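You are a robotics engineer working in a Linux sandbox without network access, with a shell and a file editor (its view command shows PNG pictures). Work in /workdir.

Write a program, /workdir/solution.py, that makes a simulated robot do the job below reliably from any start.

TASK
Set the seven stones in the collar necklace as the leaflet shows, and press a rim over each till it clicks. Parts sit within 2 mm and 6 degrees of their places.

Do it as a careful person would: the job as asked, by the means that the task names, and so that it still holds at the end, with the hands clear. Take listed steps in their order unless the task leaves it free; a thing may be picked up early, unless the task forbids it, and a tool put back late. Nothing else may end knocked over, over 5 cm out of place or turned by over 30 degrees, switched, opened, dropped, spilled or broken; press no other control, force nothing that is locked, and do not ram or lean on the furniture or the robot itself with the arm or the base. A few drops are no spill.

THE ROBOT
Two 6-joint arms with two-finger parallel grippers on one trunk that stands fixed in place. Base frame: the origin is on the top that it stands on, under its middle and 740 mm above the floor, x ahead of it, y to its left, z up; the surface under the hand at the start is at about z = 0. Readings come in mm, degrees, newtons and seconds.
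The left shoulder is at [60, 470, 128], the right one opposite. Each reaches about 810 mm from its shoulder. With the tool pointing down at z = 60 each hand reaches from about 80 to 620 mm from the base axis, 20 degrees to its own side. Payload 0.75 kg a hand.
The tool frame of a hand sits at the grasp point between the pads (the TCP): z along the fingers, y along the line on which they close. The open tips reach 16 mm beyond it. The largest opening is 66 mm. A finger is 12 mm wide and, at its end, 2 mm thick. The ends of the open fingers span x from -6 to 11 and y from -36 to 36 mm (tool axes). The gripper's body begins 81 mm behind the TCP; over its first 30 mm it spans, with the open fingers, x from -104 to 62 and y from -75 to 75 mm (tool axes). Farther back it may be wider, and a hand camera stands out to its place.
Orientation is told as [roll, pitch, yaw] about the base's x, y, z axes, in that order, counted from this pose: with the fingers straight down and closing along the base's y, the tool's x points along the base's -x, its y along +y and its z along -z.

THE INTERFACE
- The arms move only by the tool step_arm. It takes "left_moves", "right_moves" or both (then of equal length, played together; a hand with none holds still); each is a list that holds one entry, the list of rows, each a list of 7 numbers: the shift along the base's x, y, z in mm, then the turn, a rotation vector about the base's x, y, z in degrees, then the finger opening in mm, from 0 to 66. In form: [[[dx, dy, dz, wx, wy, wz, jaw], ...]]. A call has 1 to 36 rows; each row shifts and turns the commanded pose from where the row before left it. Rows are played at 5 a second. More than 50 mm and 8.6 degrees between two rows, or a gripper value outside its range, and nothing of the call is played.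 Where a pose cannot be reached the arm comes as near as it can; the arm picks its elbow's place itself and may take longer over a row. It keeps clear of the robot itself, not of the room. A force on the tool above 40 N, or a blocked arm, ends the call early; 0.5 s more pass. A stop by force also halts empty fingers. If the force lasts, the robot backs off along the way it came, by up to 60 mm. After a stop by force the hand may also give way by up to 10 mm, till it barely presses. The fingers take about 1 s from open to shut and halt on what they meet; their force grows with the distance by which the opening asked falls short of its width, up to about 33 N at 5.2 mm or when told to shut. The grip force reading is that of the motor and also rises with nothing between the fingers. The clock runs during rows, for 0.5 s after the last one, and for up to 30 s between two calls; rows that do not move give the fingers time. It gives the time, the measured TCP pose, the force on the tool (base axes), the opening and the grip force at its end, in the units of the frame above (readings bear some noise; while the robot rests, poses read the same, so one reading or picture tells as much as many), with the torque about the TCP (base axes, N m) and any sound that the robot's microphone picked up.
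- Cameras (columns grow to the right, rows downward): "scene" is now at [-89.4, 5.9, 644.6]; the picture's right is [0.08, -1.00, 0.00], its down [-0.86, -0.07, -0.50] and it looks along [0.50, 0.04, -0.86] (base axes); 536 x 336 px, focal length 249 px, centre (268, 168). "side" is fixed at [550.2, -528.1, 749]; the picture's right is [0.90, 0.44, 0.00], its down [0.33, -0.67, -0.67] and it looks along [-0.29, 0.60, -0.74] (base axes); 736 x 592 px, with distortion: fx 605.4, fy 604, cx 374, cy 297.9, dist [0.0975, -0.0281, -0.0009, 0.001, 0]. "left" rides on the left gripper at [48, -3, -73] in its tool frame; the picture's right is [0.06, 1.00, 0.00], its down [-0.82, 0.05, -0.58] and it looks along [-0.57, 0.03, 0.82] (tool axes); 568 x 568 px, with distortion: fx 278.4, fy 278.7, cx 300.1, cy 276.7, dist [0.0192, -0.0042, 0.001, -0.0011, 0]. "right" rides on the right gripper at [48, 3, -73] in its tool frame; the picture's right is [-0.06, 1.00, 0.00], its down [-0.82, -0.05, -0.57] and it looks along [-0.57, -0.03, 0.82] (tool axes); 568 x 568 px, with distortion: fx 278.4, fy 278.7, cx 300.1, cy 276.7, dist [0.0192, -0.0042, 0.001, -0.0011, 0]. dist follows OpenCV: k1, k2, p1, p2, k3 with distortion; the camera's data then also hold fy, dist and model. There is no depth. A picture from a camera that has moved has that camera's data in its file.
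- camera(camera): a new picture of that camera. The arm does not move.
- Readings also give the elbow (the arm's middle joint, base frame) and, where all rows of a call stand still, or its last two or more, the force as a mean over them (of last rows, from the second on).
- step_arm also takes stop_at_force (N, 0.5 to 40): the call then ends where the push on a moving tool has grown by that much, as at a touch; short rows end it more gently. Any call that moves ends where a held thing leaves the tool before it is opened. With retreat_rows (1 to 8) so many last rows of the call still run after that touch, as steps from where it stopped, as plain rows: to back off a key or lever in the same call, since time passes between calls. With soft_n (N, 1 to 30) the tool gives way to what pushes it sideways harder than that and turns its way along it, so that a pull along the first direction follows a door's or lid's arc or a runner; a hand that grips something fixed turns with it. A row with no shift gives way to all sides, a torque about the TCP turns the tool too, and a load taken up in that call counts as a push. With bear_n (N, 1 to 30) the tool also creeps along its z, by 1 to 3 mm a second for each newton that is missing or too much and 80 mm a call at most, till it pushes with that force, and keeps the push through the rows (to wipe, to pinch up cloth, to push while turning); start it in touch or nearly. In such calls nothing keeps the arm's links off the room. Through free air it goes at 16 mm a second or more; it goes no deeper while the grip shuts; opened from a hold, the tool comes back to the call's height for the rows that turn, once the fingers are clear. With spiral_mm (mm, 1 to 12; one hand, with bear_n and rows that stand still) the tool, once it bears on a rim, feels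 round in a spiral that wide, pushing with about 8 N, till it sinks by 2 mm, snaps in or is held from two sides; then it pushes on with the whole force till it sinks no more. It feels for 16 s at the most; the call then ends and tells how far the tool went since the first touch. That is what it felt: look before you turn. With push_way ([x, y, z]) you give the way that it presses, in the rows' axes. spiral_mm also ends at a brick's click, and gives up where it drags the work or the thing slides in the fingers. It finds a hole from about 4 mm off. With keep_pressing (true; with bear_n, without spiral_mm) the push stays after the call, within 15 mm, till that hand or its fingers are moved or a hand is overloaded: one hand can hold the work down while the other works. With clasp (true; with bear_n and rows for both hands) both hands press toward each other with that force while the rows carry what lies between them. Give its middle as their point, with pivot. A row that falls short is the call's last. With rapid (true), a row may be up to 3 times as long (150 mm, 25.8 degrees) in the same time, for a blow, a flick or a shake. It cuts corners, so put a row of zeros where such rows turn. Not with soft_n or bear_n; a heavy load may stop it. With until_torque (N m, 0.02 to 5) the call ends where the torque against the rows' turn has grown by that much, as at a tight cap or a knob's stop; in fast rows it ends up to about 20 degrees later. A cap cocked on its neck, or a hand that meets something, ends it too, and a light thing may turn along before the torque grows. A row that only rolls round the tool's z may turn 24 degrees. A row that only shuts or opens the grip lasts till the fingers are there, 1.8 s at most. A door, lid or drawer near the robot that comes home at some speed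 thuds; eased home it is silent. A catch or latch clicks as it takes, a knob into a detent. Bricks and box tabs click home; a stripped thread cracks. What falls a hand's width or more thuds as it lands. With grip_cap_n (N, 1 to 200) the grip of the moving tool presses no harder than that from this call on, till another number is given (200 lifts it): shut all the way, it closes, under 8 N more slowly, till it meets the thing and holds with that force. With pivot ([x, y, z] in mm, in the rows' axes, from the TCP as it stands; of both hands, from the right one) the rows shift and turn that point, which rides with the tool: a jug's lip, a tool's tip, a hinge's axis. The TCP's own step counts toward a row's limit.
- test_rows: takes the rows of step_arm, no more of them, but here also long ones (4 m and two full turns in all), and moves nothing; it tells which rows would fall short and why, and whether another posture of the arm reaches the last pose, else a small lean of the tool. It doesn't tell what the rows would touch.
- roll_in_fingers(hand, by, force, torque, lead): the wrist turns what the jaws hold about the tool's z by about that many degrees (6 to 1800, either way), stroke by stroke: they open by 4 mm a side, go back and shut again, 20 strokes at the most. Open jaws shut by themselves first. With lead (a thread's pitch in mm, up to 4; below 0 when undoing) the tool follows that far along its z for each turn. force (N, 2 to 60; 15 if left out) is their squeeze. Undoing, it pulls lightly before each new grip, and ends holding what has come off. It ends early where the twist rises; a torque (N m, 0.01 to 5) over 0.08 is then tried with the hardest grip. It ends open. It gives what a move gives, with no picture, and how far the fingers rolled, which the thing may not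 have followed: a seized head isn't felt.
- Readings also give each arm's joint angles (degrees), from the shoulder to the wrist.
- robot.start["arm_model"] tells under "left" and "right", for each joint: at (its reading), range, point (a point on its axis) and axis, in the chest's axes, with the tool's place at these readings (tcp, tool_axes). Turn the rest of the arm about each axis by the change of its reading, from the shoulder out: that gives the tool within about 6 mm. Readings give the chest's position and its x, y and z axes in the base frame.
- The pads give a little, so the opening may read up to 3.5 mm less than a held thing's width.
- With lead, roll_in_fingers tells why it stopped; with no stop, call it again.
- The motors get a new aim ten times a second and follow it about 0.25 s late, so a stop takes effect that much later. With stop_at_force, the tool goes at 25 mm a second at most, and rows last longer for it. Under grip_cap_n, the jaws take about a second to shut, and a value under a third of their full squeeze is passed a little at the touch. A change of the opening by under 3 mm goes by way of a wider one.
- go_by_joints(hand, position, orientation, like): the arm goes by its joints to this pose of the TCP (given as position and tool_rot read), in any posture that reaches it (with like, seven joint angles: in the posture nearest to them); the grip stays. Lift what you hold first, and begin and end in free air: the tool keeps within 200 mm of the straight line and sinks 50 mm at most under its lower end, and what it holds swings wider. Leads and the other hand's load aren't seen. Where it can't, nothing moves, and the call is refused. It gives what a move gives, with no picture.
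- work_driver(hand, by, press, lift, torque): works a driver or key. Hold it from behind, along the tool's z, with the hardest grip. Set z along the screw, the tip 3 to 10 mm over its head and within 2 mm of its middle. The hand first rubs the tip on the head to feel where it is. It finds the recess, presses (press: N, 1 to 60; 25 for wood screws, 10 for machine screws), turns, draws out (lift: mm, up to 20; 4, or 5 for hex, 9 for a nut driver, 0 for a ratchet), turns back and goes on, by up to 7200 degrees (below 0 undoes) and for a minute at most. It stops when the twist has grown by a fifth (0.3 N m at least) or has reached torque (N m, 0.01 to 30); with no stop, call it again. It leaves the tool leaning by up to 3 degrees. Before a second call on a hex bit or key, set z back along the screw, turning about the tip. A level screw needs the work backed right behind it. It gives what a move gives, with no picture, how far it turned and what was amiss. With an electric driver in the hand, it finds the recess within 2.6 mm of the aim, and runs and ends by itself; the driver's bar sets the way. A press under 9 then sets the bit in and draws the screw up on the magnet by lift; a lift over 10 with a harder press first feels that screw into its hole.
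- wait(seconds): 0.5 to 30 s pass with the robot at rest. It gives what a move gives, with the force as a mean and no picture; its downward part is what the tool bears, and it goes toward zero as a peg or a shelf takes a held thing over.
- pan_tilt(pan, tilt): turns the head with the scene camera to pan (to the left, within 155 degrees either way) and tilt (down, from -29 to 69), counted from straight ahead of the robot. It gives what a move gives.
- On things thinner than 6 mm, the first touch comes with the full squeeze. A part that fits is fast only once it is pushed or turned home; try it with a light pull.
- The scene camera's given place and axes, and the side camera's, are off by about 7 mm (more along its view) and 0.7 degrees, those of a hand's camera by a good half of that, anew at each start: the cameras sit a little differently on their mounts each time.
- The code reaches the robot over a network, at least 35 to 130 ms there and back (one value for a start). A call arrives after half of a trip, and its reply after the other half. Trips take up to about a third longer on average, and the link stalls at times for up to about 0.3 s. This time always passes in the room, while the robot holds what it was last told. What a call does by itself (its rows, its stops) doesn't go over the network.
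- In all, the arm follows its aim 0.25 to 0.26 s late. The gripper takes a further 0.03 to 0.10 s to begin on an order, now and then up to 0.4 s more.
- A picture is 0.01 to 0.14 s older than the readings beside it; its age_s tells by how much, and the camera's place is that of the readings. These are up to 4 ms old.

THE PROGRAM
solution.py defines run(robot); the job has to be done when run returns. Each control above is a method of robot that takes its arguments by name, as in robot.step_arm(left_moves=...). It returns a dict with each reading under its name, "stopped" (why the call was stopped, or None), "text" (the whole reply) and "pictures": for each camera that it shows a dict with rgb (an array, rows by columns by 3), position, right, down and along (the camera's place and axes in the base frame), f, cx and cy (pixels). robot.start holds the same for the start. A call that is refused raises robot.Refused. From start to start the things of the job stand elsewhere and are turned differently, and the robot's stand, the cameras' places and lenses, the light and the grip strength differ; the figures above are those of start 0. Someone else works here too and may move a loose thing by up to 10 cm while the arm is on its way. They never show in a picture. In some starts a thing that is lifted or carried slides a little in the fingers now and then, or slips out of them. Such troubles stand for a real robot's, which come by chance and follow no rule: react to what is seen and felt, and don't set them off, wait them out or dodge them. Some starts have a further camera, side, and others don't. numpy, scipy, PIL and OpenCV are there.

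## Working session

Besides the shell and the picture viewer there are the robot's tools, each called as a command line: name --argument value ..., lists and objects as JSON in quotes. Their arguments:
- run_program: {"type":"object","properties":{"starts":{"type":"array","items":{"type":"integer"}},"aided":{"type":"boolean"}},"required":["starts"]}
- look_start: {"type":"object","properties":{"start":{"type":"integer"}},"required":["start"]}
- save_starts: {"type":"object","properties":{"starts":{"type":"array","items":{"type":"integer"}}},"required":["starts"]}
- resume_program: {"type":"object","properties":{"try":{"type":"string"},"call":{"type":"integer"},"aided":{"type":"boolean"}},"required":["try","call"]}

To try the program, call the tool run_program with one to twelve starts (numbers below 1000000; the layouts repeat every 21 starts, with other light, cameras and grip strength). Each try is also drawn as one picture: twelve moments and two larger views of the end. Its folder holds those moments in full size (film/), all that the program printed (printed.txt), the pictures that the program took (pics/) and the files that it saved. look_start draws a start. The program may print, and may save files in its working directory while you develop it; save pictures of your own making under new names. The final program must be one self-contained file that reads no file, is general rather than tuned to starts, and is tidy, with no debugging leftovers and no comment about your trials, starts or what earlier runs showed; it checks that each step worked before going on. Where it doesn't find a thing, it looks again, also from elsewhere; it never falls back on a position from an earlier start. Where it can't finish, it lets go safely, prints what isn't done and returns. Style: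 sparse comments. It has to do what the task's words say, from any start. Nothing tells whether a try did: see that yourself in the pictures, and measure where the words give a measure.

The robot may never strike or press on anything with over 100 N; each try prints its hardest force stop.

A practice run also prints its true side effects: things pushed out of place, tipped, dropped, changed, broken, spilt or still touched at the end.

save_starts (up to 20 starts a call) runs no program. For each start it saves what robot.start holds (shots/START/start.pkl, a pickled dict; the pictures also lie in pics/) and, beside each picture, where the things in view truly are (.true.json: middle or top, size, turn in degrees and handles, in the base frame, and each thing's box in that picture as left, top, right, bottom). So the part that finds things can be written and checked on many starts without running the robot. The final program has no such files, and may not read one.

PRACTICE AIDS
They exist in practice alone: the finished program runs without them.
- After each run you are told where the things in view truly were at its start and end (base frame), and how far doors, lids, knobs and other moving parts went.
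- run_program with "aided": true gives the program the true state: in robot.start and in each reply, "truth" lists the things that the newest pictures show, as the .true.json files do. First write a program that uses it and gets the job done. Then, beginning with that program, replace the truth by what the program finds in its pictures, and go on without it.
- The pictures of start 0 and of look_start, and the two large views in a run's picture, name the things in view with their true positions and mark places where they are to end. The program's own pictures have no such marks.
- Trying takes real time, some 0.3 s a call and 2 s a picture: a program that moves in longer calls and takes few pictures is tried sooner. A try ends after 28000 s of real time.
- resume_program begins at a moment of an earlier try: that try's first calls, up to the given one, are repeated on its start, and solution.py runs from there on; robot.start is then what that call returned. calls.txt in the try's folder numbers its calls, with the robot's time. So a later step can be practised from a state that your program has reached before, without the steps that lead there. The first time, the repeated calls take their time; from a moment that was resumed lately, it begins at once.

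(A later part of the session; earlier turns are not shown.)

run_program --starts '[9,8,10,1]' --aided true

```text
start 9: the program ran to its end; ended at 624 s after 303 calls; force stops 0; side effects: none; picture: runs/011_start9/film.png
truly, at the start (base frame, mm): turquoise cabochon middle [225.0, 241.0, 12.0], turned 0.0 degrees; carnelian cabochon middle [390.0, 248.0, 22.0], turned 127.0 degrees; carnelian cabochon middle [390.0, 124.0, 22.0], turned 164.0 degrees; moonstone cabochon middle [300.0, 209.0, 22.0], turned -159.0 degrees; moonstone cabochon middle [300.0, 117.0, 22.0], turned -122.0 degrees; lapis cabochon middle [300.0, 163.0, 22.0], turned -85.0 degrees; lapis cabochon middle [300.0, 255.0, 22.0], turned -48.0 degrees; large bezel rim middle [390.0, -226.0, 20.0], turned 90.0 degrees; medium bezel rim middle [390.0, -164.0, 20.0], turned 90.0 degrees; medium bezel rim middle [390.0, -288.0, 20.0], turned 90.0 degrees; small bezel rim middle [300.0, -295.0, 20.0], turned 90.0 degrees; small bezel rim middle [300.0, -249.0, 20.0], turned 90.0 degrees; small bezel rim middle [300.0, -203.0, 20.0], turned 90.0 degrees; small bezel rim middle [300.0, -157.0, 20.0], turned 90.0 degrees; collar setting block middle [335.0, -20.0, 24.0], turned -90.0 degrees; green work board middle [375.0, -20.0, 8.0], turned -90.0 degrees
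truly, at the end (base frame, mm): turquoise cabochon middle [260.0, -20.0, 44.0], turned -75.0 degrees; carnelian cabochon middle [268.0, 16.0, 43.0], turned 119.0 degrees; carnelian cabochon middle [269.0, -57.0, 43.0], turned -155.0 degrees; moonstone cabochon middle [288.0, -82.0, 43.0], turned -81.0 degrees; moonstone cabochon middle [287.0, 42.0, 43.0], turned 177.0 degrees; lapis cabochon middle [311.0, 59.0, 43.0], turned -152.0 degrees; lapis cabochon middle [313.0, -99.0, 43.0], turned 47.0 degrees; large bezel rim middle [260.0, -20.0, 41.0], turned 76.0 degrees; medium bezel rim middle [269.0, -57.0, 41.0], turned 101.0 degrees; medium bezel rim middle [268.0, 16.0, 41.0], turned 51.0 degrees; small bezel rim middle [313.0, -99.0, 41.0], turned 157.0 degrees; small bezel rim middle [312.0, 59.0, 41.0], turned 9.0 degrees; small bezel rim middle [288.0, -82.0, 41.0], turned 137.0 degrees; small bezel rim middle [287.0, 42.0, 41.0], turned 59.0 degrees; purple cloth middle [377.0, -473.0, 0.0], its own corners [[249.0, -343.0, 1.0], [245.0, -592.0, 1.0], [497.0, -599.0, 1.0], [501.0, -350.0, 2.0]], 100% lying open; collar setting block middle [334.0, -20.0, 24.0], turned -90.0 degrees
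.0
    277 move l d=8.0 miss [ 0.12 -0.    2.45] F [-2.6, 5.9, -2.1] contact
   TEXT 279 heard: snap
    279 PRESS 2 [-0.51  0.76 -0.53] [1.9, -2.0, 5.8]
  release at [-23.39  79.26  38.71] tips [-23.67  79.12  42.04]
    281 move l d=20.0 miss [-0.86  1.6   1.37] F [-5.2, 6.3, -4.1] 
  282 look l  tips [-24.19  80.17  63.7 ] yaw -157 lean [0.   0.14] corr [-0.02 -0.18  0.12] 104 0.79 blk [-0.87 -0.    0.19] op 33.5
  fit seated small rim shift [-0.75 -0.37  0.  ] share 0.78 truth-model [-0.57  0.21  0.7 ] tilt 0
282 t=574 PICK right small rim [ -35.2  -274.81   16.2 ] 
    283 move l d=237.6 miss [ 0.96 -0.16  4.03] F [0.4, 0.5, 0.2] 
    284 move r d=136.8 miss [-2.   -2.45 -2.31] F [1.5, -0.5, -3.5] 
  285 look r  tips [ -37.33 -277.23   40.8 ] yaw 90 lean [-0.48 -0.68] corr [-0.4   0.18 -0.07] 378 0.52 blk [-0.82 -0.17  0.26] op 34.7
    286 move r d=4.8 miss [-0.3   0.55 -0.9 ] F [1.7, 0.3, -4.0] 
  287 look r  tips [ -35.22 -274.66   36.45] yaw 90 lean [-0.21 -0.02] corr [0.01 0.04 0.14] 383 0.53 blk [-0.7  -0.23  0.29] op 34.7
    288 move r d=16.3 miss [-0.55  0.01 -0.46] F [3.8, 3.4, -2.0] 
  hold small rim [ -35.13 -275.05   16.2 ] tilt 0 offset [-0.08 -0.46  3.64] op 25.0
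289 t=594 INSERT right 6 [-22.59 -79.21  37.3 ]
    290 move r d=200.2 miss [0.63 0.39 1.91] F [-0.2, 1.1, -2.1] 
  291 look r  tips [-21.89 -78.38  61.09] yaw 157 lean [0.24 0.3 ] corr [-0.03 -0.01  0.03] 106 0.56 blk [-0.76 -0.22  0.32] op 25.0
  fit check_load small rim shift [0.01 0.07 0.  ] share 0.78 truth-model [-0.05  0.33 -0.45] tilt 1
    292 move r d=13.2 miss [ 0.41 -0.4   1.89] F [1.6, -0.2, -1.6] 
  293 look r  tips [-22.21 -79.39  49.74] yaw 157 lean [ 0.19 -0.02] corr [-0.03  0.08 -0.15] 90 0.51 blk [-0.72 -0.21  0.37] op 25.0
    294 move r d=1.8 miss [-0.3  -0.45  1.66] F [0.0, -1.4, -0.1] 
    295 move r d=1.7 miss [0.12 0.68 0.07] F [1.5, 2.2, -1.2] 
    296 move r d=7.6 miss [0.46 0.33 1.83] F [-3.4, -5.1, -0.5] contact
   TEXT 297 heard: snap
    298 PRESS 2 [-0.21 -0.12 -1.61] [0.9, 0.0, 5.1]
  release at [-22.3  -79.1   37.03] tips [-22.2  -79.1   40.67]
    300 move r d=20.0 miss [ 0.62  0.08 -0.39] F [5.6, 9.1, 1.8] 
  301 look r  tips [-21.85 -78.44  60.64] yaw 157 lean [0.23 0.17] corr [-0.32 -0.07  0.1 ] 114 0.59 blk [-0.7  -0.05  0.4 ] op 33.5
  fit seated small rim shift [-0.59  0.25  0.  ] share 0.84 truth-model [0.44 0.07 0.7 ] tilt 0
    303 move r d=241.0 miss [0.65 0.66 1.26] F [-0.9, -1.0, 1.8] 
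END calls 303 pics 81 sim 624 real 826 cpu 19

start 8: the program ran to its end; ended at 694 s after 334 calls; force stops 0; side effects: none; picture: runs/011_start8/film.png
truly, at the start (base frame, mm): turquoise cabochon middle [183.0, 345.0, 6.0], turned -138.0 degrees; carnelian cabochon middle [340.0, 298.0, 22.0], turned 127.0 degrees; carnelian cabochon middle [340.0, 174.0, 22.0], turned 164.0 degrees; moonstone cabochon middle [250.0, 259.0, 22.0], turned -159.0 degrees; moonstone cabochon middle [250.0, 167.0, 22.0], turned -122.0 degrees; lapis cabochon middle [250.0, 213.0, 22.0], turned -85.0 degrees; lapis cabochon middle [250.0, 305.0, 22.0], turned -48.0 degrees; large bezel rim middle [340.0, -176.0, 20.0], turned 90.0 degrees; medium bezel rim middle [340.0, -114.0, 20.0], turned 90.0 degrees; medium bezel rim middle [340.0, -238.0, 20.0], turned 90.0 degrees; small bezel rim middle [250.0, -245.0, 20.0], turned 90.0 degrees; small bezel rim middle [250.0, -199.0, 20.0], turned 90.0 degrees; small bezel rim middle [250.0, -153.0, 20.0], turned 90.0 degrees; small bezel rim middle [250.0, -107.0, 20.0], turned 90.0 degrees; collar setting block middle [285.0, 30.0, 24.0], turned -90.0 degrees; green work board middle [325.0, 30.0, 8.0], turned -90.0 degrees
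truly, at the end (base frame, mm): turquoise cabochon middle [210.0, 28.0, 44.0], turned -152.0 degrees; carnelian cabochon middle [218.0, 65.0, 43.0], turned 105.0 degrees; carnelian cabochon middle [218.0, -8.0, 43.0], turned -156.0 degrees; moonstone cabochon middle [238.0, -34.0, 43.0], turned -113.0 degrees; moonstone cabochon middle [237.0, 91.0, 43.0], turned 178.0 degrees; lapis cabochon middle [261.0, 108.0, 43.0], turned -150.0 degrees; lapis cabochon middle [263.0, -50.0, 43.0], turned 23.0 degrees; large bezel rim middle [210.0, 28.0, 41.0], turned 76.0 degrees; medium bezel rim middle [219.0, -8.0, 41.0], turned 85.0 degrees; medium bezel rim middle [218.0, 65.0, 41.0], turned 51.0 degrees; small bezel rim middle [263.0, -50.0, 41.0], turned 156.0 degrees; small bezel rim middle [261.0, 108.0, 41.0], turned 13.0 degrees; small bezel rim middle [238.0, -34.0, 41.0], turned 137.0 degrees; small bezel rim middle [237.0, 91.0, 41.0], turned 44.0 degrees; purple cloth middle [327.0, -423.0, 0.0], its own corners [[199.0, -293.0, 1.0], [195.0, -542.0, 1.0], [447.0, -549.0, 1.0], [451.0, -300.0, 2.0]], 100% lying open; collar setting block middle [284.0, 29.0, 24.0], turned -90.0 degrees
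[1.2, 2.0, 1.5] contact
  release at [-22.45  77.46  40.91] tips [-23.31  77.08  43.43]
    308 move l d=20.0 miss [-0.94  0.35 -0.51] F [0.7, -2.3, -0.2] 
  309 look l  tips [-25.43  77.03  62.77] yaw -156 lean [-0.12  0.02] corr [-0.02 -0.18  0.17] 97 0.73 blk [-1.13 -1.15  0.42] op 33.1
  fit seated small rim shift [ 0.15 -0.37  0.  ] share 0.74 truth-model [ 0.   -0.56  0.7 ] tilt 0
309 t=637 PICK right small rim [ -35.2  -274.95   16.2 ] 
    310 move l d=240.5 miss [0.15 0.21 0.69] F [-3.9, 1.7, -0.7] 
    311 move r d=138.7 miss [-1.19 -0.84 -4.5 ] F [-3.4, -3.2, -4.5] 
  312 look r  tips [ -36.48 -275.93   38.92] yaw 90 lean [-0.32 -0.57] corr [-0.03 -0.07 -0.02] 390 0.62 blk [-0.76 -1.35  0.39] op 35.0
    313 move r d=18.8 miss [-0.23  1.06 -0.6 ] F [-2.1, -0.1, -3.3] 
    314 move r d=1.2 miss [-0.28 -0.97 -0.71] F [2.5, 2.8, -3.4] 
    315 move r d=1.2 miss [-0.07  0.62  4.59] F [-4.3, -3.9, -2.5] 
    316 move r d=4.6 miss [ 0.37 -0.22  0.09] F [-2.7, -3.5, -4.3] 
  hold small rim [ -35.16 -275.08   16.2 ] tilt 0 offset [0.17 0.66 3.4 ] op 24.9
317 t=661 INSERT right 6 [-22.52 -80.37  37.3 ]
    318 move r d=198.8 miss [-0.76 -0.33 -0.11] F [3.3, 6.5, 0.2] 
  319 look r  tips [-22.92 -80.13  57.69] yaw 157 lean [-0.05  0.18] corr [-0.26 -0.2  -0.37] 90 0.79 blk [-0.69 -1.35  0.46] op 24.9
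  fit check_load small rim shift [-0.28  0.33  0.  ] share 0.80 truth-model [-0.23  0.18  0.72] tilt 2
    320 move r d=10.0 miss [-0.19 -0.65  1.32] F [0.8, 3.0, -2.2] 
  321 look r  tips [-22.1  -81.05  49.33] yaw 157 lean [0.18 0.05] corr [ 0.53 -0.01  0.17] 85 0.79 blk [-0.68 -1.4   0.47] op 24.9
    322 move r d=1.7 miss [0.06 0.36 1.37] F [1.3, 2.0, -2.2] 
    323 move r d=1.4 miss [-0.71 -0.78  0.34] F [-4.4, -9.1, -4.2] 
    324 move r d=1.1 miss [-0.29 -0.67  1.04] F [-5.0, -10.8, -4.5] 
    325 move r d=8.6 miss [0.6  1.4  3.37] F [-2.8, -3.8, -0.9] contact
    327 PRESS 2 [-0.02 -0.18 -0.1 ] [1.5, 3.7, 8.2]
   TEXT 328 heard: snap
    329 PRESS 5 [-0.46 -1.09 -3.22] [-3.3, -3.9, 7.0]
  release at [-22.2  -80.43  36.84] tips [-22.17 -80.4   40.24]
    331 move r d=20.0 miss [ 1.73  3.77 -0.04] F [6.4, 12.0, 1.4] 
  332 look r  tips [-20.56 -76.67  59.84] yaw 157 lean [0.18 0.45] corr [-0.42 -0.   -0.01] 112 0.77 blk [-0.53 -1.2   0.52] op 32.7
  fit seated small rim shift [-0.54  0.39  0.  ] share 0.80 truth-model [0.1  0.27 0.7 ] tilt 0
    334 move r d=243.1 miss [ 1.4  -0.23  3.48] F [0.3, 2.0, 0.8] 
END calls 334 pics 88 sim 694 real 933 cpu 20

start 10: the program ran to its end; ended at 677 s after 314 calls; force stops 0; side effects: none; picture: runs/011_start10/film.png
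truly, at the start (base frame, mm): turquoise cabochon middle [338.0, 425.0, 6.0], turned 159.0 degrees; carnelian cabochon middle [340.0, 348.0, 22.0], turned 127.0 degrees; carnelian cabochon middle [340.0, 224.0, 22.0], turned 164.0 degrees; moonstone cabochon middle [250.0, 309.0, 22.0], turned -159.0 degrees; moonstone cabochon middle [250.0, 217.0, 22.0], turned -122.0 degrees; lapis cabochon middle [250.0, 263.0, 22.0], turned -85.0 degrees; lapis cabochon middle [250.0, 355.0, 22.0], turned -48.0 degrees; large bezel rim middle [340.0, -126.0, 20.0], turned 90.0 degrees; medium bezel rim middle [340.0, -64.0, 20.0], turned 90.0 degrees; medium bezel rim middle [340.0, -188.0, 20.0], turned 90.0 degrees; small bezel rim middle [250.0, -195.0, 20.0], turned 90.0 degrees; small bezel rim middle [250.0, -149.0, 20.0], turned 90.0 degrees; small bezel rim middle [250.0, -103.0, 20.0], turned 90.0 degrees; small bezel rim middle [250.0, -57.0, 20.0], turned 90.0 degrees; purple cloth middle [327.0, -374.0, 0.0], its own corners [[199.0, -243.0, 1.0], [194.0, -492.0, 1.0], [447.0, -499.0, 1.0], [451.0, -250.0, 2.0]], 100% lying open; collar setting block middle [285.0, 80.0, 24.0], turned -90.0 degrees
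truly, at the end (base frame, mm): turquoise cabochon middle [211.0, 79.0, 44.0], turned 166.0 degrees; carnelian cabochon middle [219.0, 115.0, 43.0], turned 117.0 degrees; carnelian cabochon middle [219.0, 43.0, 43.0], turned -160.0 degrees; moonstone cabochon middle [238.0, 16.0, 43.0], turned -112.0 degrees; moonstone cabochon middle [238.0, 141.0, 43.0], turned 170.0 degrees; lapis cabochon middle [263.0, 158.0, 43.0], turned -151.0 degrees; lapis cabochon middle [263.0, 0.0, 43.0], turned 18.0 degrees; large bezel rim middle [211.0, 79.0, 41.0], turned -102.0 degrees; medium bezel rim middle [219.0, 43.0, 41.0], turned 105.0 degrees; medium bezel rim middle [219.0, 115.0, 41.0], turned -129.0 degrees; small bezel rim middle [263.0, 0.0, 41.0], turned 156.0 degrees; small bezel rim middle [263.0, 158.0, 41.0], turned -157.0 degrees; small bezel rim middle [238.0, 17.0, 41.0], turned 137.0 degrees; small bezel rim middle [238.0, 141.0, 41.0], turned -106.0 degrees; purple cloth middle [327.0, -374.0, 0.0], its own corners [[199.0, -243.0, 1.0], [194.0, -492.0, 1.0], [447.0, -499.0, 1.0], [451.0, -250.0, 2.0]], 100% lying open; collar setting block middle [285.0, 79.0, 24.0], turned -90.0 degrees
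 0.06] 86 0.78 blk [ 0.37 -0.62  0.16] op 24.7
    288 move l d=0.8 miss [ 0.07 -0.17 -0.06] F [-0.3, 0.9, -2.4] 
   TEXT 289 heard: snap
    289 move l d=7.4 miss [ 0.5  -0.48  0.41] F [1.5, -2.6, 0.4] contact
  release at [-21.71  77.75  37.22] tips [-21.53  77.8   40.26]
    291 move l d=20.0 miss [ 0.97 -1.18  0.7 ] F [3.1, -5.5, -0.4] 
  292 look l  tips [-20.54  76.18  60.8 ] yaw -156 lean [-0.06 -0.04] corr [ 0.12  0.12 -0.26] 112 0.74 blk [ 0.54 -0.49  0.01] op 32.7
  fit seated small rim shift [-0.96 -0.47  0.  ] share 0.75 truth-model [-0.23 -0.37  0.7 ] tilt 0
292 t=626 PICK right small rim [ -35.34 -274.98   16.2 ] 
    294 move l d=243.1 miss [0.6  1.25 1.42] F [3.9, -0.2, 3.1] 
    295 move r d=138.0 miss [-0.79 -1.25 -2.4 ] F [-0.4, 0.5, -4.1] 
  296 look r  tips [ -36.73 -276.59   41.02] yaw 90 lean [-0.35 -0.73] corr [-0.27 -0.12  0.07] 367 0.58 blk [ 0.26 -1.11 -0.03] op 35.0
    297 move r d=21.0 miss [-0.46 -0.3   0.3 ] F [-1.6, -2.4, -3.9] 
    298 move r d=1.4 miss [0.19 0.21 0.71] F [2.0, 4.3, -0.4] 
    299 move r d=0.7 miss [-0.   -0.36 -0.33] F [0.6, 1.2, -3.1] 
  hold small rim [ -35.02 -274.91   16.2 ] tilt 0 offset [-0.02  0.28  2.99] op 25.1
300 t=649 INSERT right 6 [-22.07 -79.97  37.3 ]
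    301 move r d=199.2 miss [0.39 0.25 2.49] F [-1.4, -1.0, -1.9] 
  302 look r  tips [-20.95 -79.81  60.37] yaw 156 lean [0.1  0.44] corr [ 0.06  0.39 -0.15] 84 0.78 blk [ 0.37 -1.08  0.11] op 25.1
  fit check_load small rim shift [-0.45  0.29  0.  ] share 0.74 truth-model [-0.03  0.78  0.63] tilt 0
    303 move r d=13.1 miss [ 0.45  0.12 -0.18] F [0.5, -0.7, -1.2] 
  304 look r  tips [-20.7  -80.03  47.19] yaw 156 lean [0.17 0.  ] corr [-0.14  0.16  0.05] 73 0.74 blk [ 0.41 -1.05  0.14] op 25.1
    305 move r d=0.7 miss [-0.44  0.79 -0.18] F [1.2, 3.9, -0.6] 
    306 move r d=0.9 miss [ 0.07  0.54 -0.01] F [1.8, 4.8, 0.0] 
    307 move r d=7.5 miss [-0.13  0.5   1.01] F [-5.1, -10.4, -2.1] contact
   TEXT 308 heard: snap
    309 PRESS 2 [-0.   -0.14 -0.83] [-3.7, -11.1, 3.7]
  release at [-21.84 -79.68  36.98] tips [-21.58 -79.77  39.98]
    311 move r d=20.0 miss [-0.41  0.42 -1.37] F [0.5, 0.2, -3.0] 
  312 look r  tips [-21.74 -79.36  58.63] yaw 156 lean [-0.    0.01] corr [-0.04  0.1   0.01] 97 0.76 blk [ 0.4  -0.98  0.16] op 33.4
  fit seated small rim shift [-0.6   0.19  0.  ] share 0.83 truth-model [-0.33 -0.09  0.7 ] tilt 0
    314 move r d=241.2 miss [1.39 1.31 0.98] F [4.6, 8.4, 4.6] 
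END calls 314 pics 86 sim 677 real 881 cpu 19

start 1: the program ran to its end; ended at 578 s after 285 calls; force stops 0; side effects: none; picture: runs/011_start1/film.png
truly, at the start (base frame, mm): turquoise cabochon middle [438.0, 249.0, 14.0], turned -24.0 degrees; carnelian cabochon middle [340.0, 248.0, 22.0], turned 127.0 degrees; carnelian cabochon middle [340.0, 124.0, 22.0], turned 164.0 degrees; moonstone cabochon middle [250.0, 209.0, 22.0], turned -159.0 degrees; moonstone cabochon middle [250.0, 117.0, 22.0], turned -122.0 degrees; lapis cabochon middle [250.0, 163.0, 22.0], turned -85.0 degrees; lapis cabochon middle [250.0, 255.0, 22.0], turned -48.0 degrees; large bezel rim middle [340.0, -226.0, 20.0], turned 90.0 degrees; medium bezel rim middle [340.0, -164.0, 20.0], turned 90.0 degrees; medium bezel rim middle [340.0, -288.0, 20.0], turned 90.0 degrees; small bezel rim middle [250.0, -295.0, 20.0], turned 90.0 degrees; small bezel rim middle [250.0, -249.0, 20.0], turned 90.0 degrees; small bezel rim middle [250.0, -203.0, 20.0], turned 90.0 degrees; small bezel rim middle [250.0, -157.0, 20.0], turned 90.0 degrees; collar setting block middle [285.0, -20.0, 24.0], turned -90.0 degrees; green work board middle [325.0, -20.0, 8.0], turned -90.0 degrees
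truly, at the end (base frame, mm): turquoise cabochon middle [211.0, -20.0, 44.0], turned -24.0 degrees; carnelian cabochon middle [219.0, 16.0, 43.0], turned 118.0 degrees; carnelian cabochon middle [219.0, -56.0, 43.0], turned -156.0 degrees; moonstone cabochon middle [238.0, -82.0, 43.0], turned -98.0 degrees; moonstone cabochon middle [238.0, 42.0, 43.0], turned 178.0 degrees; lapis cabochon middle [262.0, 59.0, 43.0], turned -150.0 degrees; lapis cabochon middle [263.0, -99.0, 43.0], turned 32.0 degrees; large bezel rim middle [211.0, -20.0, 41.0], turned 76.0 degrees; medium bezel rim middle [219.0, -57.0, 41.0], turned 100.0 degrees; medium bezel rim middle [219.0, 16.0, 41.0], turned 50.0 degrees; small bezel rim middle [263.0, -99.0, 41.0], turned 156.0 degrees; small bezel rim middle [263.0, 59.0, 41.0], turned 9.0 degrees; small bezel rim middle [238.0, -83.0, 41.0], turned 150.0 degrees; small bezel rim middle [238.0, 42.0, 41.0], turned 58.0 degrees; purple cloth middle [327.0, -474.0, 0.0], its own corners [[199.0, -343.0, 1.0], [194.0, -592.0, 1.0], [447.0, -599.0, 1.0], [451.0, -350.0, 2.0]], 100% lying open; collar setting block middle [285.0, -20.0, 24.0], turned -90.0 degrees

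    258 move l d=7.7 miss [ 0.2  -0.6   2.12] F [-3.2, 6.0, -2.7] contact
   TEXT 259 heard: snap
    260 PRESS 2 [-0.08  0.12 -0.87] [-1.1, 0.7, 7.6]
  release at [-22.11  78.43  38.05] tips [-21.61  78.6   40.89]
    262 move l d=20.0 miss [ 0.5  -1.97 -1.11] F [7.2, -12.2, 1.4] 
  263 look l  tips [-21.02  76.85  59.68] yaw -157 lean [-0.23  0.18] corr [-0.07 -0.03  0.08] 110 0.79 blk [ 0.05 -0.21 -0.11] op 33.5
  fit seated small rim shift [-0.9 -0.5  0. ] share 0.82 truth-model [0.09 0.3  0.7 ] tilt 0
263 t=527 PICK right small rim [ -35.34 -274.88   16.2 ] 
    265 move l d=243.0 miss [ 1.36 -1.33  0.66] F [4.8, -4.1, 4.9] 
    266 move r d=138.3 miss [-2.8  -2.43 -2.61] F [-0.9, 0.7, -4.9] 
  267 look r  tips [ -38.26 -277.34   40.34] yaw 90 lean [-0.67 -0.47] corr [ 0.01 -0.01 -0.19] 381 0.53 blk [-0.13 -0.54 -0.12] op 34.7
    268 move r d=5.0 miss [-0.35 -0.96 -1.59] F [1.0, 0.8, -6.4] 
  269 look r  tips [ -35.42 -276.03   35.68] yaw 90 lean [-0.21 -0.13] corr [-0.21  0.21  0.1 ] 357 0.50 blk [-0.11 -0.66 -0.11] op 34.7
    270 move r d=15.5 miss [1.44 1.66 0.28] F [4.6, 4.2, -5.1] 
    271 move r d=2.5 miss [-0.39 -0.35  0.3 ] F [2.1, 1.7, -2.4] 
  hold small rim [ -35.31 -275.08   16.2 ] tilt 0 offset [-0.41  0.01  3.51] op 25.0
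272 t=551 INSERT right 6 [-22.55 -79.49  37.3 ]
    273 move r d=200.1 miss [ 2.51 -0.99  0.99] F [-2.6, -5.3, -5.3] 
  274 look r  tips [-20.33 -81.55  59.96] yaw 156 lean [0.07 0.01] corr [-0.15 -0.14 -0.11] 92 0.52 blk [ 0.   -0.64  0.02] op 25.0
  fit check_load small rim shift [-0.35  0.2   0.  ] share 0.76 truth-model [-0.3   0.39  0.55] tilt 1
    275 move r d=12.4 miss [1.07 1.58 0.86] F [2.2, 5.1, -0.1] 
  276 look r  tips [-20.8  -78.43  48.53] yaw 156 lean [0.11 0.34] corr [ 0.05 -0.22 -0.19] 89 0.52 blk [ 0.02 -0.53  0.04] op 25.0
    277 move r d=1.7 miss [ 0.4   0.28 -0.17] F [-0.4, -1.4, -2.1] 
    278 move r d=7.4 miss [0.48 0.65 1.31] F [-0.2, -0.3, 0.2] contact
   TEXT 279 heard: snap
    280 PRESS 2 [-0.4  -0.63 -0.82] [-0.5, -1.5, 7.0]
  release at [-22.18 -79.49  37.29] tips [-21.61 -79.7   40.8 ]
    282 move r d=20.0 miss [0.78 1.8  1.91] F [4.3, 9.1, 1.6] 
  283 look r  tips [-21.11 -77.96  62.56] yaw 156 lean [-0.07  0.38] corr [-0.36  0.02 -0.22] 113 0.61 blk [ 0.05 -0.42  0.01] op 33.1
  fit seated small rim shift [-0.37  0.18  0.  ] share 0.75 truth-model [0.22 0.29 0.7 ] tilt 0
    285 move r d=240.6 miss [-0.26  0.38  2.55] F [1.5, 0.7, 4.2] 
END calls 285 pics 81 sim 578 real 774 cpu 18
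```

```bash
cd /workdir && for s in 9 8 10 1; do echo == $s; grep -v -E '^\s+[0-9]+ (move|look)|^  (hold|release|fit)|PICK|INSERT|heard: snap' runs/011_start$s/printed.txt | cut -c1-260; done
```

```text
== 9
0 t=0 CALIBRATE right 
  fingers True [ 6.47 -3.2  -4.68] gain [0.96 1.   0.99]
  survey [('small ', -35, -275, 16, 0), ('medium', 55, -268, 16, 0), ('large ', 55, -206, 16, 0), ('small ', -35, -229, 16, 0), ('small ', -35, -137, 16, 0), ('small ', -35, -183, 16, 0)]
11 t=18 CALIBRATE left 
  fingers True [-1.59  4.56  2.91] gain [0.99 1.   0.96]
  survey [('moonst', -35, 229, 16, 0), ('lapis', -35, 275, 16, 0), ('lapis', -35, 183, 16, 0), ('carnel', 55, 268, 16, 0), ('turquo', -107, 261, 7, 26), ('moonst', -35, 136, 16, 0), ('small ', -35, -275, 16, 0), ('medium', 55, -268, 16, 0), ('large ', 55, -206
28 t=47 PUT_DOWN left 
  survey [('carnel', 56, 144, 16, 0), ('moonst', -35, 229, 16, 0), ('lapis', -35, 275, 16, 0), ('lapis', -35, 183, 16, 0), ('moonst', -35, 136, 16, 0), ('small ', -35, -275, 16, 0), ('medium', 55, -268, 16, 0), ('large ', 55, -206, 16, 0), ('small ', -35, -229
109 t=212 PUT_DOWN left 
150 t=306 PUT_DOWN left 
    182 PRESS 2 [-0.33 -0.22 -0.51] [0.8, 1.8, 6.0]
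    184 PRESS 5 [ 0.   -0.09 -1.11] [3.5, 6.8, 10.2]
    200 PRESS 2 [ 0.01 -0.4  -1.1 ] [-1.2, -2.0, 5.7]
  survey [('small ', -35, -229, 16, 0), ('medium', 55, -144, 16, 0), ('small ', -35, -275, 16, 0), ('small ', -35, -183, 16, 0), ('small ', -35, -137, 16, 0)]
    240 PRESS 2 [-0.94 -0.8  -0.6 ] [-0.8, -2.1, 3.7]
262 t=529 PUT_DOWN right 
    279 PRESS 2 [-0.51  0.76 -0.53] [1.9, -2.0, 5.8]
    298 PRESS 2 [-0.21 -0.12 -1.61] [0.9, 0.0, 5.1]
END calls 303 pics 81 sim 624 real 826 cpu 19
== 8
0 t=0 CALIBRATE right 
  fingers True [-3.49  4.3   2.85] gain [0.98 1.   0.99]
  survey [('small ', -35, -275, 16, 0), ('medium', 55, -268, 16, 0), ('large ', 55, -206, 16, 0), ('small ', -35, -137, 16, 0), ('small ', -35, -229, 16, 0), ('small ', -35, -183, 16, 0)]
11 t=18 CALIBRATE left 
  fingers True [-7.11  3.06  3.19] gain [0.93 1.   1.03]
  survey [('moonst', -35, 229, 16, 0), ('turquo', -102, 315, 0, 0), ('carnel', 55, 268, 16, 0), ('lapis', -35, 183, 16, 0), ('lapis', -35, 275, 16, 0), ('moonst', -35, 137, 16, 0), ('small ', -35, -275, 16, 0), ('medium', 55, -268, 16, 0), ('large ', 55, -206,
43 t=81 PUT_DOWN left 
  survey [('carnel', 56, 144, 16, 0), ('moonst', -35, 229, 16, 0), ('lapis', -35, 183, 16, 0), ('lapis', -35, 275, 16, 0), ('moonst', -35, 137, 16, 0), ('small ', -35, -275, 16, 0), ('medium', 55, -268, 16, 0), ('large ', 55, -206, 16, 0), ('small ', -35, -137
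the left hand does not settle
121 t=230 RECOVER left moonstone 
121 t=230 PUT_DOWN left 
    184 PRESS 2 [-0.64 -2.34 -0.88] [3.5, 8.5, 4.3]
  survey [('small ', -35, -275, 16, 0), ('small ', -35, -229, 16, 0), ('small ', -35, -183, 16, 0), ('medium', 55, -144, 16, 0), ('small ', -35, -137, 16, 0)]
221 t=442 PUT_DOWN right 
    238 PRESS 2 [-0.21  0.2  -0.99] [4.4, -11.7, 10.8]
246 t=498 PUT_DOWN right 
290 t=593 PUT_DOWN right 
    327 PRESS 2 [-0.02 -0.18 -0.1 ] [1.5, 3.7, 8.2]
    329 PRESS 5 [-0.46 -1.09 -3.22] [-3.3, -3.9, 7.0]
END calls 334 pics 88 sim 694 real 933 cpu 20
== 10
0 t=0 CALIBRATE right 
the right hand cannot reach [-45. -10.  95.]
  fingers True [-3.91 -1.29  4.71] gain [0.97 1.   1.03]
  survey [('small ', -35, -275, 16, 0), ('medium', 55, -268, 16, 0), ('large ', 55, -206, 16, 0), ('small ', -35, -183, 16, 0), ('small ', -35, -137, 16, 0), ('small ', -35, -229, 16, 0)]
13 t=23 CALIBRATE left 
  fingers True [ 0.42 -1.2   0.06] gain [0.98 1.   1.01]
  survey [('turquo', 53, 345, 0, 0), ('moonst', -35, 229, 16, 0), ('lapis', -35, 275, 16, 0), ('carnel', 55, 268, 16, 0), ('lapis', -35, 183, 16, 0), ('moonst', -35, 137, 16, 0), ('small ', -35, -275, 16, 0), ('medium', 55, -268, 16, 0), ('large ', 55, -206, 1
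29 t=57 PUT_DOWN left 
  survey [('carnel', 56, 144, 16, 0), ('moonst', -35, 229, 16, 0), ('lapis', -35, 275, 16, 0), ('lapis', -35, 183, 16, 0), ('moonst', -35, 137, 16, 0), ('small ', -35, -275, 16, 0), ('medium', 55, -268, 16, 0), ('large ', 55, -206, 16, 0), ('small ', -35, -183
84 t=174 PUT_DOWN left 
153 t=316 PUT_DOWN right 
    174 PRESS 2 [-0.2   1.27 -1.57] [0.4, 0.5, 7.3]
183 t=387 PUT_DOWN right 
  survey [('small ', -35, -229, 16, 0), ('small ', -35, -275, 16, 0), ('small ', -36, -183, 16, 0), ('medium', 55, -144, 16, 0), ('small ', -35, -137, 16, 0)]
    222 PRESS 2 [-0.2  -0.43 -1.23] [0.6, 0.7, 5.6]
    242 PRESS 2 [ 0.11  0.2  -1.  ] [2.5, -3.4, 7.0]
    261 PRESS 2 [-0.31 -0.23 -2.03] [2.2, 4.5, 4.5]
270 t=576 PUT_DOWN right 
    309 PRESS 2 [-0.   -0.14 -0.83] [-3.7, -11.1, 3.7]
END calls 314 pics 86 sim 677 real 881 cpu 19
== 1
0 t=0 CALIBRATE right 
  fingers False [-0.  0.  0.] gain [1.03 1.   0.95]
  fingers True [ 5.45 -0.78 -4.6 ] gain [1.03 1.   0.94]
  survey [('small ', -35, -275, 16, 0), ('small ', -35, -229, 16, 0), ('small ', -35, -183, 16, 0), ('small ', -35, -137, 16, 0), ('large ', 55, -206, 16, 0), ('medium', 55, -268, 16, 0)]
19 t=28 CALIBRATE left 
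  fingers True [-1.26  1.51  2.19] gain [0.97 1.   0.99]
  survey [('lapis', -35, 275, 16, 0), ('moonst', -35, 229, 16, 0), ('lapis', -35, 183, 16, 0), ('carnel', 55, 268, 16, 0), ('turquo', 153, 269, 8, 0), ('moonst', -35, 137, 16, 0), ('small ', -35, -275, 16, 0), ('small ', -35, -229, 16, 0), ('small ', -35, -183
  survey [('carnel', 55, 144, 16, 0), ('lapis', -35, 275, 16, 0), ('moonst', -35, 229, 16, 0), ('lapis', -35, 183, 16, 0), ('moonst', -35, 137, 16, 0), ('small ', -35, -275, 16, 0), ('small ', -35, -229, 16, 0), ('small ', -35, -183, 16, 0), ('small ', -35, -1
93 t=175 PUT_DOWN left 
131 t=263 PUT_DOWN left 
    167 PRESS 2 [ 0.1  -0.13  0.2 ] [-0.1, -2.0, 5.7]
    169 PRESS 5 [-0.22 -0.46 -1.31] [-0.2, -0.5, 12.2]
    185 PRESS 2 [-0.88 -0.26 -0.79] [0.4, 0.8, 5.3]
  survey [('small ', -36, -183, 16, 0), ('small ', -35, -229, 16, 0), ('small ', -35, -137, 16, 0), ('small ', -35, -275, 16, 0), ('medium', 55, -144, 16, 0)]
    201 PRESS 2 [ 0.1  -0.56 -1.22] [1.3, 1.6, 7.5]
    217 PRESS 2 [-0.24 -1.05 -1.52] [0.5, 1.9, 5.1]
    219 PRESS 5 [-0.51  0.21 -1.5 ] [1.6, 3.8, 8.3]
    233 PRESS 2 [-0.28 -0.7  -1.4 ] [2.0, 3.6, 8.2]
242 t=481 PUT_DOWN right 
    260 PRESS 2 [-0.08  0.12 -0.87] [-1.1, 0.7, 7.6]
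    280 PRESS 2 [-0.4  -0.63 -0.82] [-0.5, -1.5, 7.0]
END calls 285 pics 81 sim 578 real 774 cpu 18
```

View /workdir/runs/011_start8/film.png

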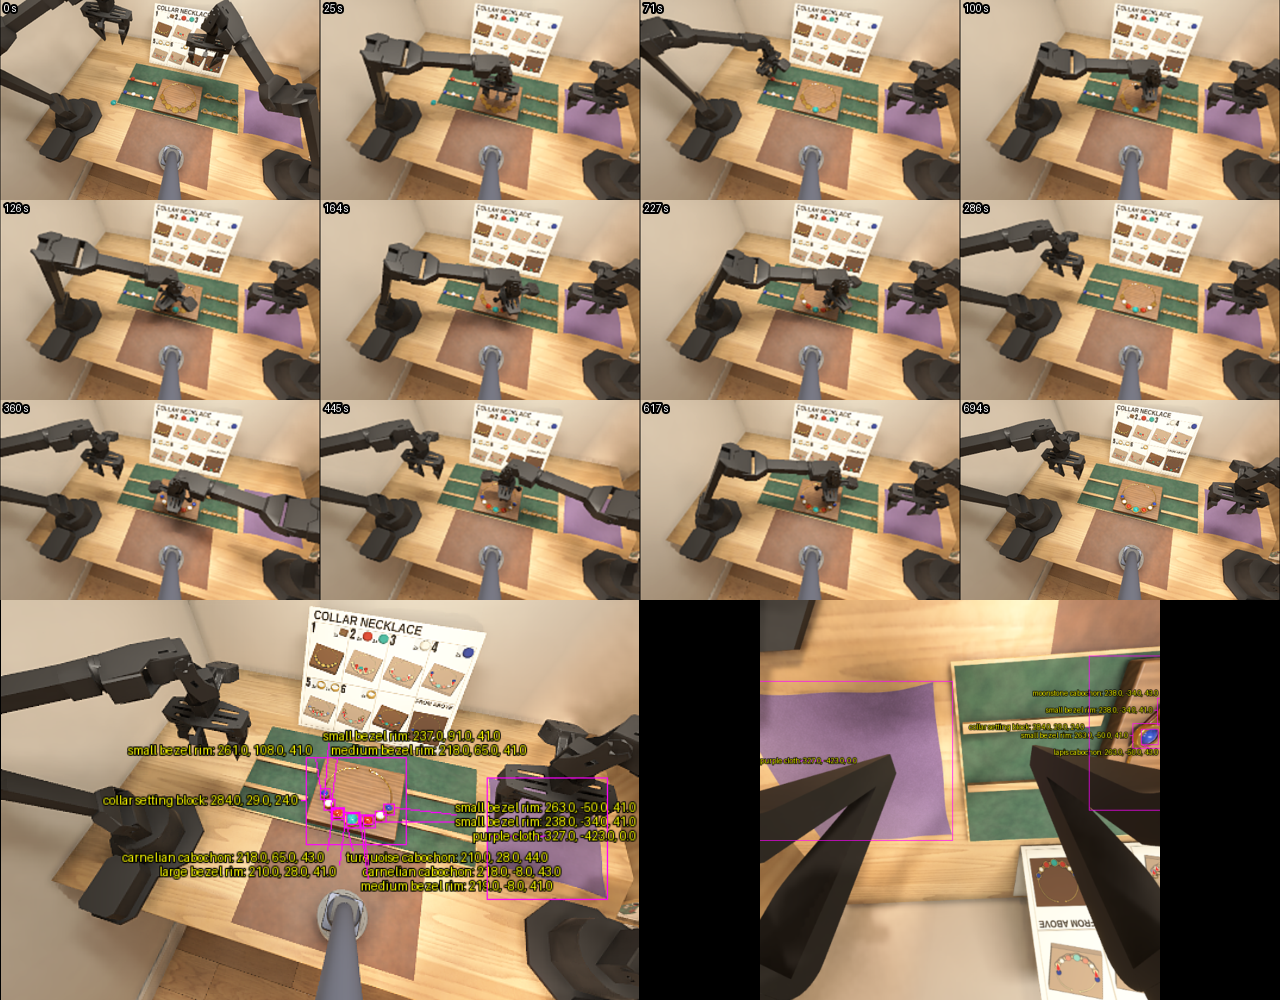

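run_program --starts '[2,3,4,5,6,7,11,12,13,14,16,17]' --aided true

```text
start 2: the program ran to its end; ended at 725 s after 368 calls; force stops 0; side effects: none; picture: runs/012_start2/film.png
truly, at the start (base frame, mm): turquoise cabochon middle [244.0, 299.0, 6.0], turned 165.0 degrees; carnelian cabochon middle [390.0, 248.0, 22.0], turned 127.0 degrees; carnelian cabochon middle [390.0, 124.0, 22.0], turned 164.0 degrees; moonstone cabochon middle [300.0, 209.0, 22.0], turned -159.0 degrees; moonstone cabochon middle [300.0, 117.0, 22.0], turned -122.0 degrees; lapis cabochon middle [300.0, 163.0, 22.0], turned -85.0 degrees; lapis cabochon middle [300.0, 255.0, 22.0], turned -48.0 degrees; large bezel rim middle [390.0, -226.0, 20.0], turned 90.0 degrees; medium bezel rim middle [390.0, -164.0, 20.0], turned 90.0 degrees; medium bezel rim middle [390.0, -288.0, 20.0], turned 90.0 degrees; small bezel rim middle [300.0, -295.0, 20.0], turned 90.0 degrees; small bezel rim middle [300.0, -249.0, 20.0], turned 90.0 degrees; small bezel rim middle [300.0, -203.0, 20.0], turned 90.0 degrees; small bezel rim middle [300.0, -157.0, 20.0], turned 90.0 degrees; collar setting block middle [335.0, -20.0, 24.0], turned -90.0 degrees; green work board middle [375.0, -20.0, 8.0], turned -90.0 degrees
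truly, at the end (base frame, mm): turquoise cabochon middle [261.0, -22.0, 44.0], turned 149.0 degrees; carnelian cabochon middle [269.0, 15.0, 43.0], turned 119.0 degrees; carnelian cabochon middle [268.0, -58.0, 43.0], turned -157.0 degrees; moonstone cabochon middle [288.0, -83.0, 43.0], turned -114.0 degrees; moonstone cabochon middle [286.0, 41.0, 43.0], turned 177.0 degrees; lapis cabochon middle [312.0, 58.0, 43.0], turned -151.0 degrees; lapis cabochon middle [313.0, -100.0, 43.0], turned 20.0 degrees; large bezel rim middle [260.0, -21.0, 41.0], turned 75.0 degrees; medium bezel rim middle [269.0, -58.0, 41.0], turned 102.0 degrees; medium bezel rim middle [268.0, 15.0, 41.0], turned 54.0 degrees; small bezel rim middle [313.0, -100.0, 41.0], turned 172.0 degrees; small bezel rim middle [312.0, 58.0, 41.0], turned 24.0 degrees; small bezel rim middle [288.0, -84.0, 41.0], turned 137.0 degrees; small bezel rim middle [287.0, 41.0, 41.0], turned 58.0 degrees; purple cloth middle [377.0, -473.0, 0.0], its own corners [[249.0, -343.0, 1.0], [245.0, -592.0, 1.0], [497.0, -599.0, 1.0], [501.0, -350.0, 2.0]], 100% lying open; collar setting block middle [334.0, -21.0, 24.0], turned -90.0 degrees
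0, -4.4, 7.0]
    339 PRESS 5 [ 0.04  0.38 -0.89] [-0.4, -0.7, 10.9]
    341 PRESS 9 [ 0.06 -0.14 -0.79] [5.3, 8.2, 16.3]
the small rim did not click
341 t=672 RECOVER right small rim 
341 t=672 PUT_DOWN right 
    342 move r d=106.3 miss [-0.86  1.8   1.47] F [-1.9, -3.3, -1.5] 
  343 look r  tips [-4.83 28.46 48.01] yaw 90 lean [0.25 0.17] corr [0.14 0.14 0.44] 173 0.73 blk [-0.27 -0.62  0.35] op 25.1
    344 move r d=12.3 miss [0.26 0.72 2.02] F [-4.8, -7.5, -3.0] contact
  release at [-4.67 29.19 34.49] tips [-4.67 29.07 37.72]
345 t=682 PICK right small rim [-4.67 29.19 32.5 ] 
    346 move r d=22.1 miss [-0.51 -1.87 -4.41] F [-4.1, -7.8, -4.8] 
  347 look r  tips [-5.55 27.71 54.91] yaw 75 lean [-0.26 -0.51] corr [-0.27  0.33 -0.39] 180 0.80 blk [-0.74 -0.68  0.37] op 35.2
    348 move r d=18.5 miss [-0.4   0.93  3.36] F [-3.5, -7.5, -2.4] 
    349 move r d=4.5 miss [-0.03  0.54  2.77] F [-4.9, -11.5, -1.6] 
    350 move r d=2.8 miss [0.08 1.05 1.77] F [6.4, 11.4, 2.6] 
    351 move r d=2.0 miss [0.6  1.47 3.24] F [-6.6, -12.6, -1.9] 
    352 move r d=3.6 miss [ 0.21  0.32 -0.55] F [-5.7, -11.8, -2.4] 
  hold small rim [-5.07 28.97 32.5 ] tilt 0 offset [1.43 0.23 4.24] op 24.9
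353 t=696 INSERT right 6 [-22.52 -79.69  37.3 ]
    354 move r d=113.5 miss [-1.31  0.58 -1.46] F [-1.7, -2.1, -1.5] 
  355 look r  tips [-25.52 -78.78  57.25] yaw 157 lean [-0.21  0.02] corr [-0.25 -0.17 -0.73] 92 0.72 blk [-0.5  -0.71  0.49] op 24.9
  fit check_load small rim shift [-1.2   0.47  0.  ] share 0.75 truth-model [-0.78  0.34  1.99] tilt 0
    356 move r d=9.1 miss [-0.03 -1.    0.29] F [-1.7, -4.0, -3.6] 
  357 look r  tips [-23.2  -80.49  48.82] yaw 157 lean [0.11 0.03] corr [0.08 0.   0.27] 86 0.65 blk [-0.48 -0.7   0.51] op 24.9
    358 move r d=1.1 miss [0.49 0.15 0.61] F [0.8, 0.9, 0.9] 
    359 move r d=8.1 miss [0.31 0.67 2.48] F [-5.3, -7.6, -1.6] contact
    361 PRESS 2 [-0.03 -0.36 -1.96] [-4.3, -5.4, 3.9]
   TEXT 362 heard: snap
    363 PRESS 5 [-0.19  0.01 -0.99] [-4.1, -4.9, 3.4]
  release at [-22.07 -79.54  36.33] tips [-22.78 -79.21  40.57]
    365 move r d=20.0 miss [ 1.82  0.4  -0.41] F [6.0, 9.7, 0.9] 
  366 look r  tips [-20.71 -78.77  60.1 ] yaw 157 lean [-0.08 -0.05] corr [-0.08  0.15  0.  ] 118 0.74 blk [-0.37 -0.74  0.49] op 33.2
  fit seated small rim shift [-0.87  0.16  0.  ] share 0.75 truth-model [-0.02 -0.21  0.7 ] tilt 0
    368 move r d=241.2 miss [-0.79 -0.53  3.13] F [-3.3, -1.8, -1.2] 
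END calls 368 pics 88 sim 725 real 910 cpu 21

start 3: the program ran to its end; ended at 643 s after 308 calls; force stops 0; side effects: none; picture: runs/012_start3/film.png
truly, at the start (base frame, mm): turquoise cabochon middle [410.0, 306.0, 14.0], turned -55.0 degrees; carnelian cabochon middle [340.0, 348.0, 22.0], turned 127.0 degrees; carnelian cabochon middle [340.0, 224.0, 22.0], turned 164.0 degrees; moonstone cabochon middle [250.0, 309.0, 22.0], turned -159.0 degrees; moonstone cabochon middle [250.0, 217.0, 22.0], turned -122.0 degrees; lapis cabochon middle [250.0, 263.0, 22.0], turned -85.0 degrees; lapis cabochon middle [250.0, 355.0, 22.0], turned -48.0 degrees; large bezel rim middle [340.0, -126.0, 20.0], turned 90.0 degrees; medium bezel rim middle [340.0, -64.0, 20.0], turned 90.0 degrees; medium bezel rim middle [340.0, -188.0, 20.0], turned 90.0 degrees; small bezel rim middle [250.0, -195.0, 20.0], turned 90.0 degrees; small bezel rim middle [250.0, -149.0, 20.0], turned 90.0 degrees; small bezel rim middle [250.0, -103.0, 20.0], turned 90.0 degrees; small bezel rim middle [250.0, -57.0, 20.0], turned 90.0 degrees; collar setting block middle [285.0, 80.0, 24.0], turned -90.0 degrees; green work board middle [325.0, 80.0, 8.0], turned -90.0 degrees
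truly, at the end (base frame, mm): turquoise cabochon middle [211.0, 79.0, 44.0], turned -39.0 degrees; carnelian cabochon middle [219.0, 115.0, 43.0], turned 118.0 degrees; carnelian cabochon middle [219.0, 43.0, 43.0], turned -156.0 degrees; moonstone cabochon middle [238.0, 17.0, 43.0], turned -112.0 degrees; moonstone cabochon middle [238.0, 141.0, 43.0], turned 178.0 degrees; lapis cabochon middle [262.0, 158.0, 43.0], turned -152.0 degrees; lapis cabochon middle [262.0, 1.0, 43.0], turned 18.0 degrees; large bezel rim middle [211.0, 79.0, 41.0], turned -120.0 degrees; medium bezel rim middle [219.0, 43.0, 41.0], turned 100.0 degrees; medium bezel rim middle [219.0, 115.0, 41.0], turned -145.0 degrees; small bezel rim middle [262.0, 0.0, 41.0], turned 157.0 degrees; small bezel rim middle [262.0, 158.0, 41.0], turned -171.0 degrees; small bezel rim middle [237.0, 17.0, 41.0], turned 137.0 degrees; small bezel rim middle [237.0, 141.0, 41.0], turned -107.0 degrees; purple cloth middle [327.0, -374.0, 0.0], its own corners [[199.0, -243.0, 1.0], [194.0, -492.0, 1.0], [447.0, -499.0, 1.0], [451.0, -250.0, 2.0]], 100% lying open; collar setting block middle [285.0, 79.0, 24.0], turned -90.0 degrees
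r [0.1  0.   0.25] 82 0.58 blk [-0.19 -0.18  0.11] op 25.0
   TEXT 281 heard: snap
    281 move l d=8.1 miss [ 0.25 -0.12  0.69] F [-5.5, 5.7, -5.1] contact
  release at [-22.44  78.63  37.48] tips [-22.95  78.37  40.56]
    283 move l d=20.0 miss [ 1.07 -0.22  1.07] F [2.1, -5.3, 0.1] 
  284 look l  tips [-21.6   78.08  61.46] yaw -156 lean [-0.14 -0.  ] corr [-0.18  0.2  -0.64] 108 0.70 blk [ 0.11 -0.   -0.06] op 33.2
  fit seated small rim shift [-0.87 -0.46  0.  ] share 0.78 truth-model [ 0.1  -0.88  0.7 ] tilt 0
284 t=589 PICK right small rim [ -35.23 -274.87   16.2 ] 
    286 move l d=240.9 miss [0.1  0.01 1.84] F [-0.7, 1.4, 1.0] 
    287 move r d=138.5 miss [-0.33 -0.84 -2.23] F [4.2, 6.9, -1.5] 
  288 look r  tips [ -35.43 -276.36   41.54] yaw 90 lean [-0.08 -0.25] corr [-0.15 -0.04  0.39] 397 0.55 blk [-0.16 -0.6  -0.05] op 34.6
    289 move r d=21.4 miss [-0.38 -0.35  0.65] F [-1.7, -4.5, -4.0] 
    290 move r d=1.7 miss [0.59 0.66 0.98] F [-1.5, -4.1, -3.1] 
    291 move r d=1.3 miss [-0.15  0.23 -0.82] F [0.7, 0.7, -0.9] 
    292 move r d=0.9 miss [ 0.78  0.48 -0.12] F [0.1, -2.2, -3.1] 
  hold small rim [ -35.12 -274.91   16.2 ] tilt 0 offset [0.83 1.   3.17] op 25.0
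293 t=614 INSERT right 6 [-22.52 -79.45  37.3 ]
    294 move r d=199.1 miss [0.2  0.6  3.17] F [3.3, 7.4, 2.1] 
  295 look r  tips [-22.13 -77.58  61.99] yaw 156 lean [0.22 0.55] corr [-0.5   0.26  0.5 ] 100 0.53 blk [-0.17 -0.6  -0.01] op 25.0
  fit check_load small rim shift [-1.09  0.53  0.  ] share 0.79 truth-model [-1.64  0.88 -0.82] tilt 2
    296 move r d=14.6 miss [-1.03 -1.17  0.79] F [-3.4, -8.8, -2.2] 
  297 look r  tips [-23.04 -80.28  48.56] yaw 156 lean [0.13 0.11] corr [0.37 0.37 0.22] 87 0.50 blk [-0.19 -0.61 -0.  ] op 25.0
    298 move r d=1.4 miss [ 0.11 -0.43  0.32] F [-4.9, -13.6, -4.4] 
    299 move r d=7.9 miss [ 0.62 -0.11  1.97] F [-1.2, -4.3, -0.9] contact
    301 PRESS 2 [ 0.   -0.56 -0.21] [0.5, 0.4, 5.5]
   TEXT 302 heard: snap
    303 PRESS 5 [ 0.34 -0.15 -1.03] [2.4, 5.2, 7.9]
  release at [-21.55 -80.4   37.5 ] tips [-21.77 -80.29  40.67]
    305 move r d=20.0 miss [-0.17  0.58 -2.45] F [4.5, 12.3, -0.2] 
  306 look r  tips [-22.63 -80.37  58.64] yaw 157 lean [-0.07 -0.12] corr [-0.23  0.48  0.28] 109 0.56 blk [-0.43 -0.83  0.16] op 33.4
  fit seated small rim shift [-0.19  0.26  0.  ] share 0.87 truth-model [-0.5  -0.24  0.7 ] tilt 0
    308 move r d=240.1 miss [-0.9  -0.81  0.28] F [-1.4, -1.7, -1.9] 
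END calls 308 pics 78 sim 643 real 803 cpu 22

start 4: the program ran to its end; ended at 628 s after 312 calls; force stops 0; side effects: none; picture: runs/012_start4/film.png
truly, at the start (base frame, mm): turquoise cabochon middle [488.0, 200.0, 14.0], turned -33.0 degrees; carnelian cabochon middle [390.0, 248.0, 22.0], turned 127.0 degrees; carnelian cabochon middle [390.0, 124.0, 22.0], turned 164.0 degrees; moonstone cabochon middle [300.0, 209.0, 22.0], turned -159.0 degrees; moonstone cabochon middle [300.0, 117.0, 22.0], turned -122.0 degrees; lapis cabochon middle [300.0, 163.0, 22.0], turned -85.0 degrees; lapis cabochon middle [300.0, 255.0, 22.0], turned -48.0 degrees; large bezel rim middle [390.0, -226.0, 20.0], turned 90.0 degrees; medium bezel rim middle [390.0, -164.0, 20.0], turned 90.0 degrees; medium bezel rim middle [390.0, -288.0, 20.0], turned 90.0 degrees; small bezel rim middle [300.0, -295.0, 20.0], turned 90.0 degrees; small bezel rim middle [300.0, -249.0, 20.0], turned 90.0 degrees; small bezel rim middle [300.0, -203.0, 20.0], turned 90.0 degrees; small bezel rim middle [300.0, -157.0, 20.0], turned 90.0 degrees; collar setting block middle [335.0, -20.0, 24.0], turned -90.0 degrees; green work board middle [375.0, -20.0, 8.0], turned -90.0 degrees
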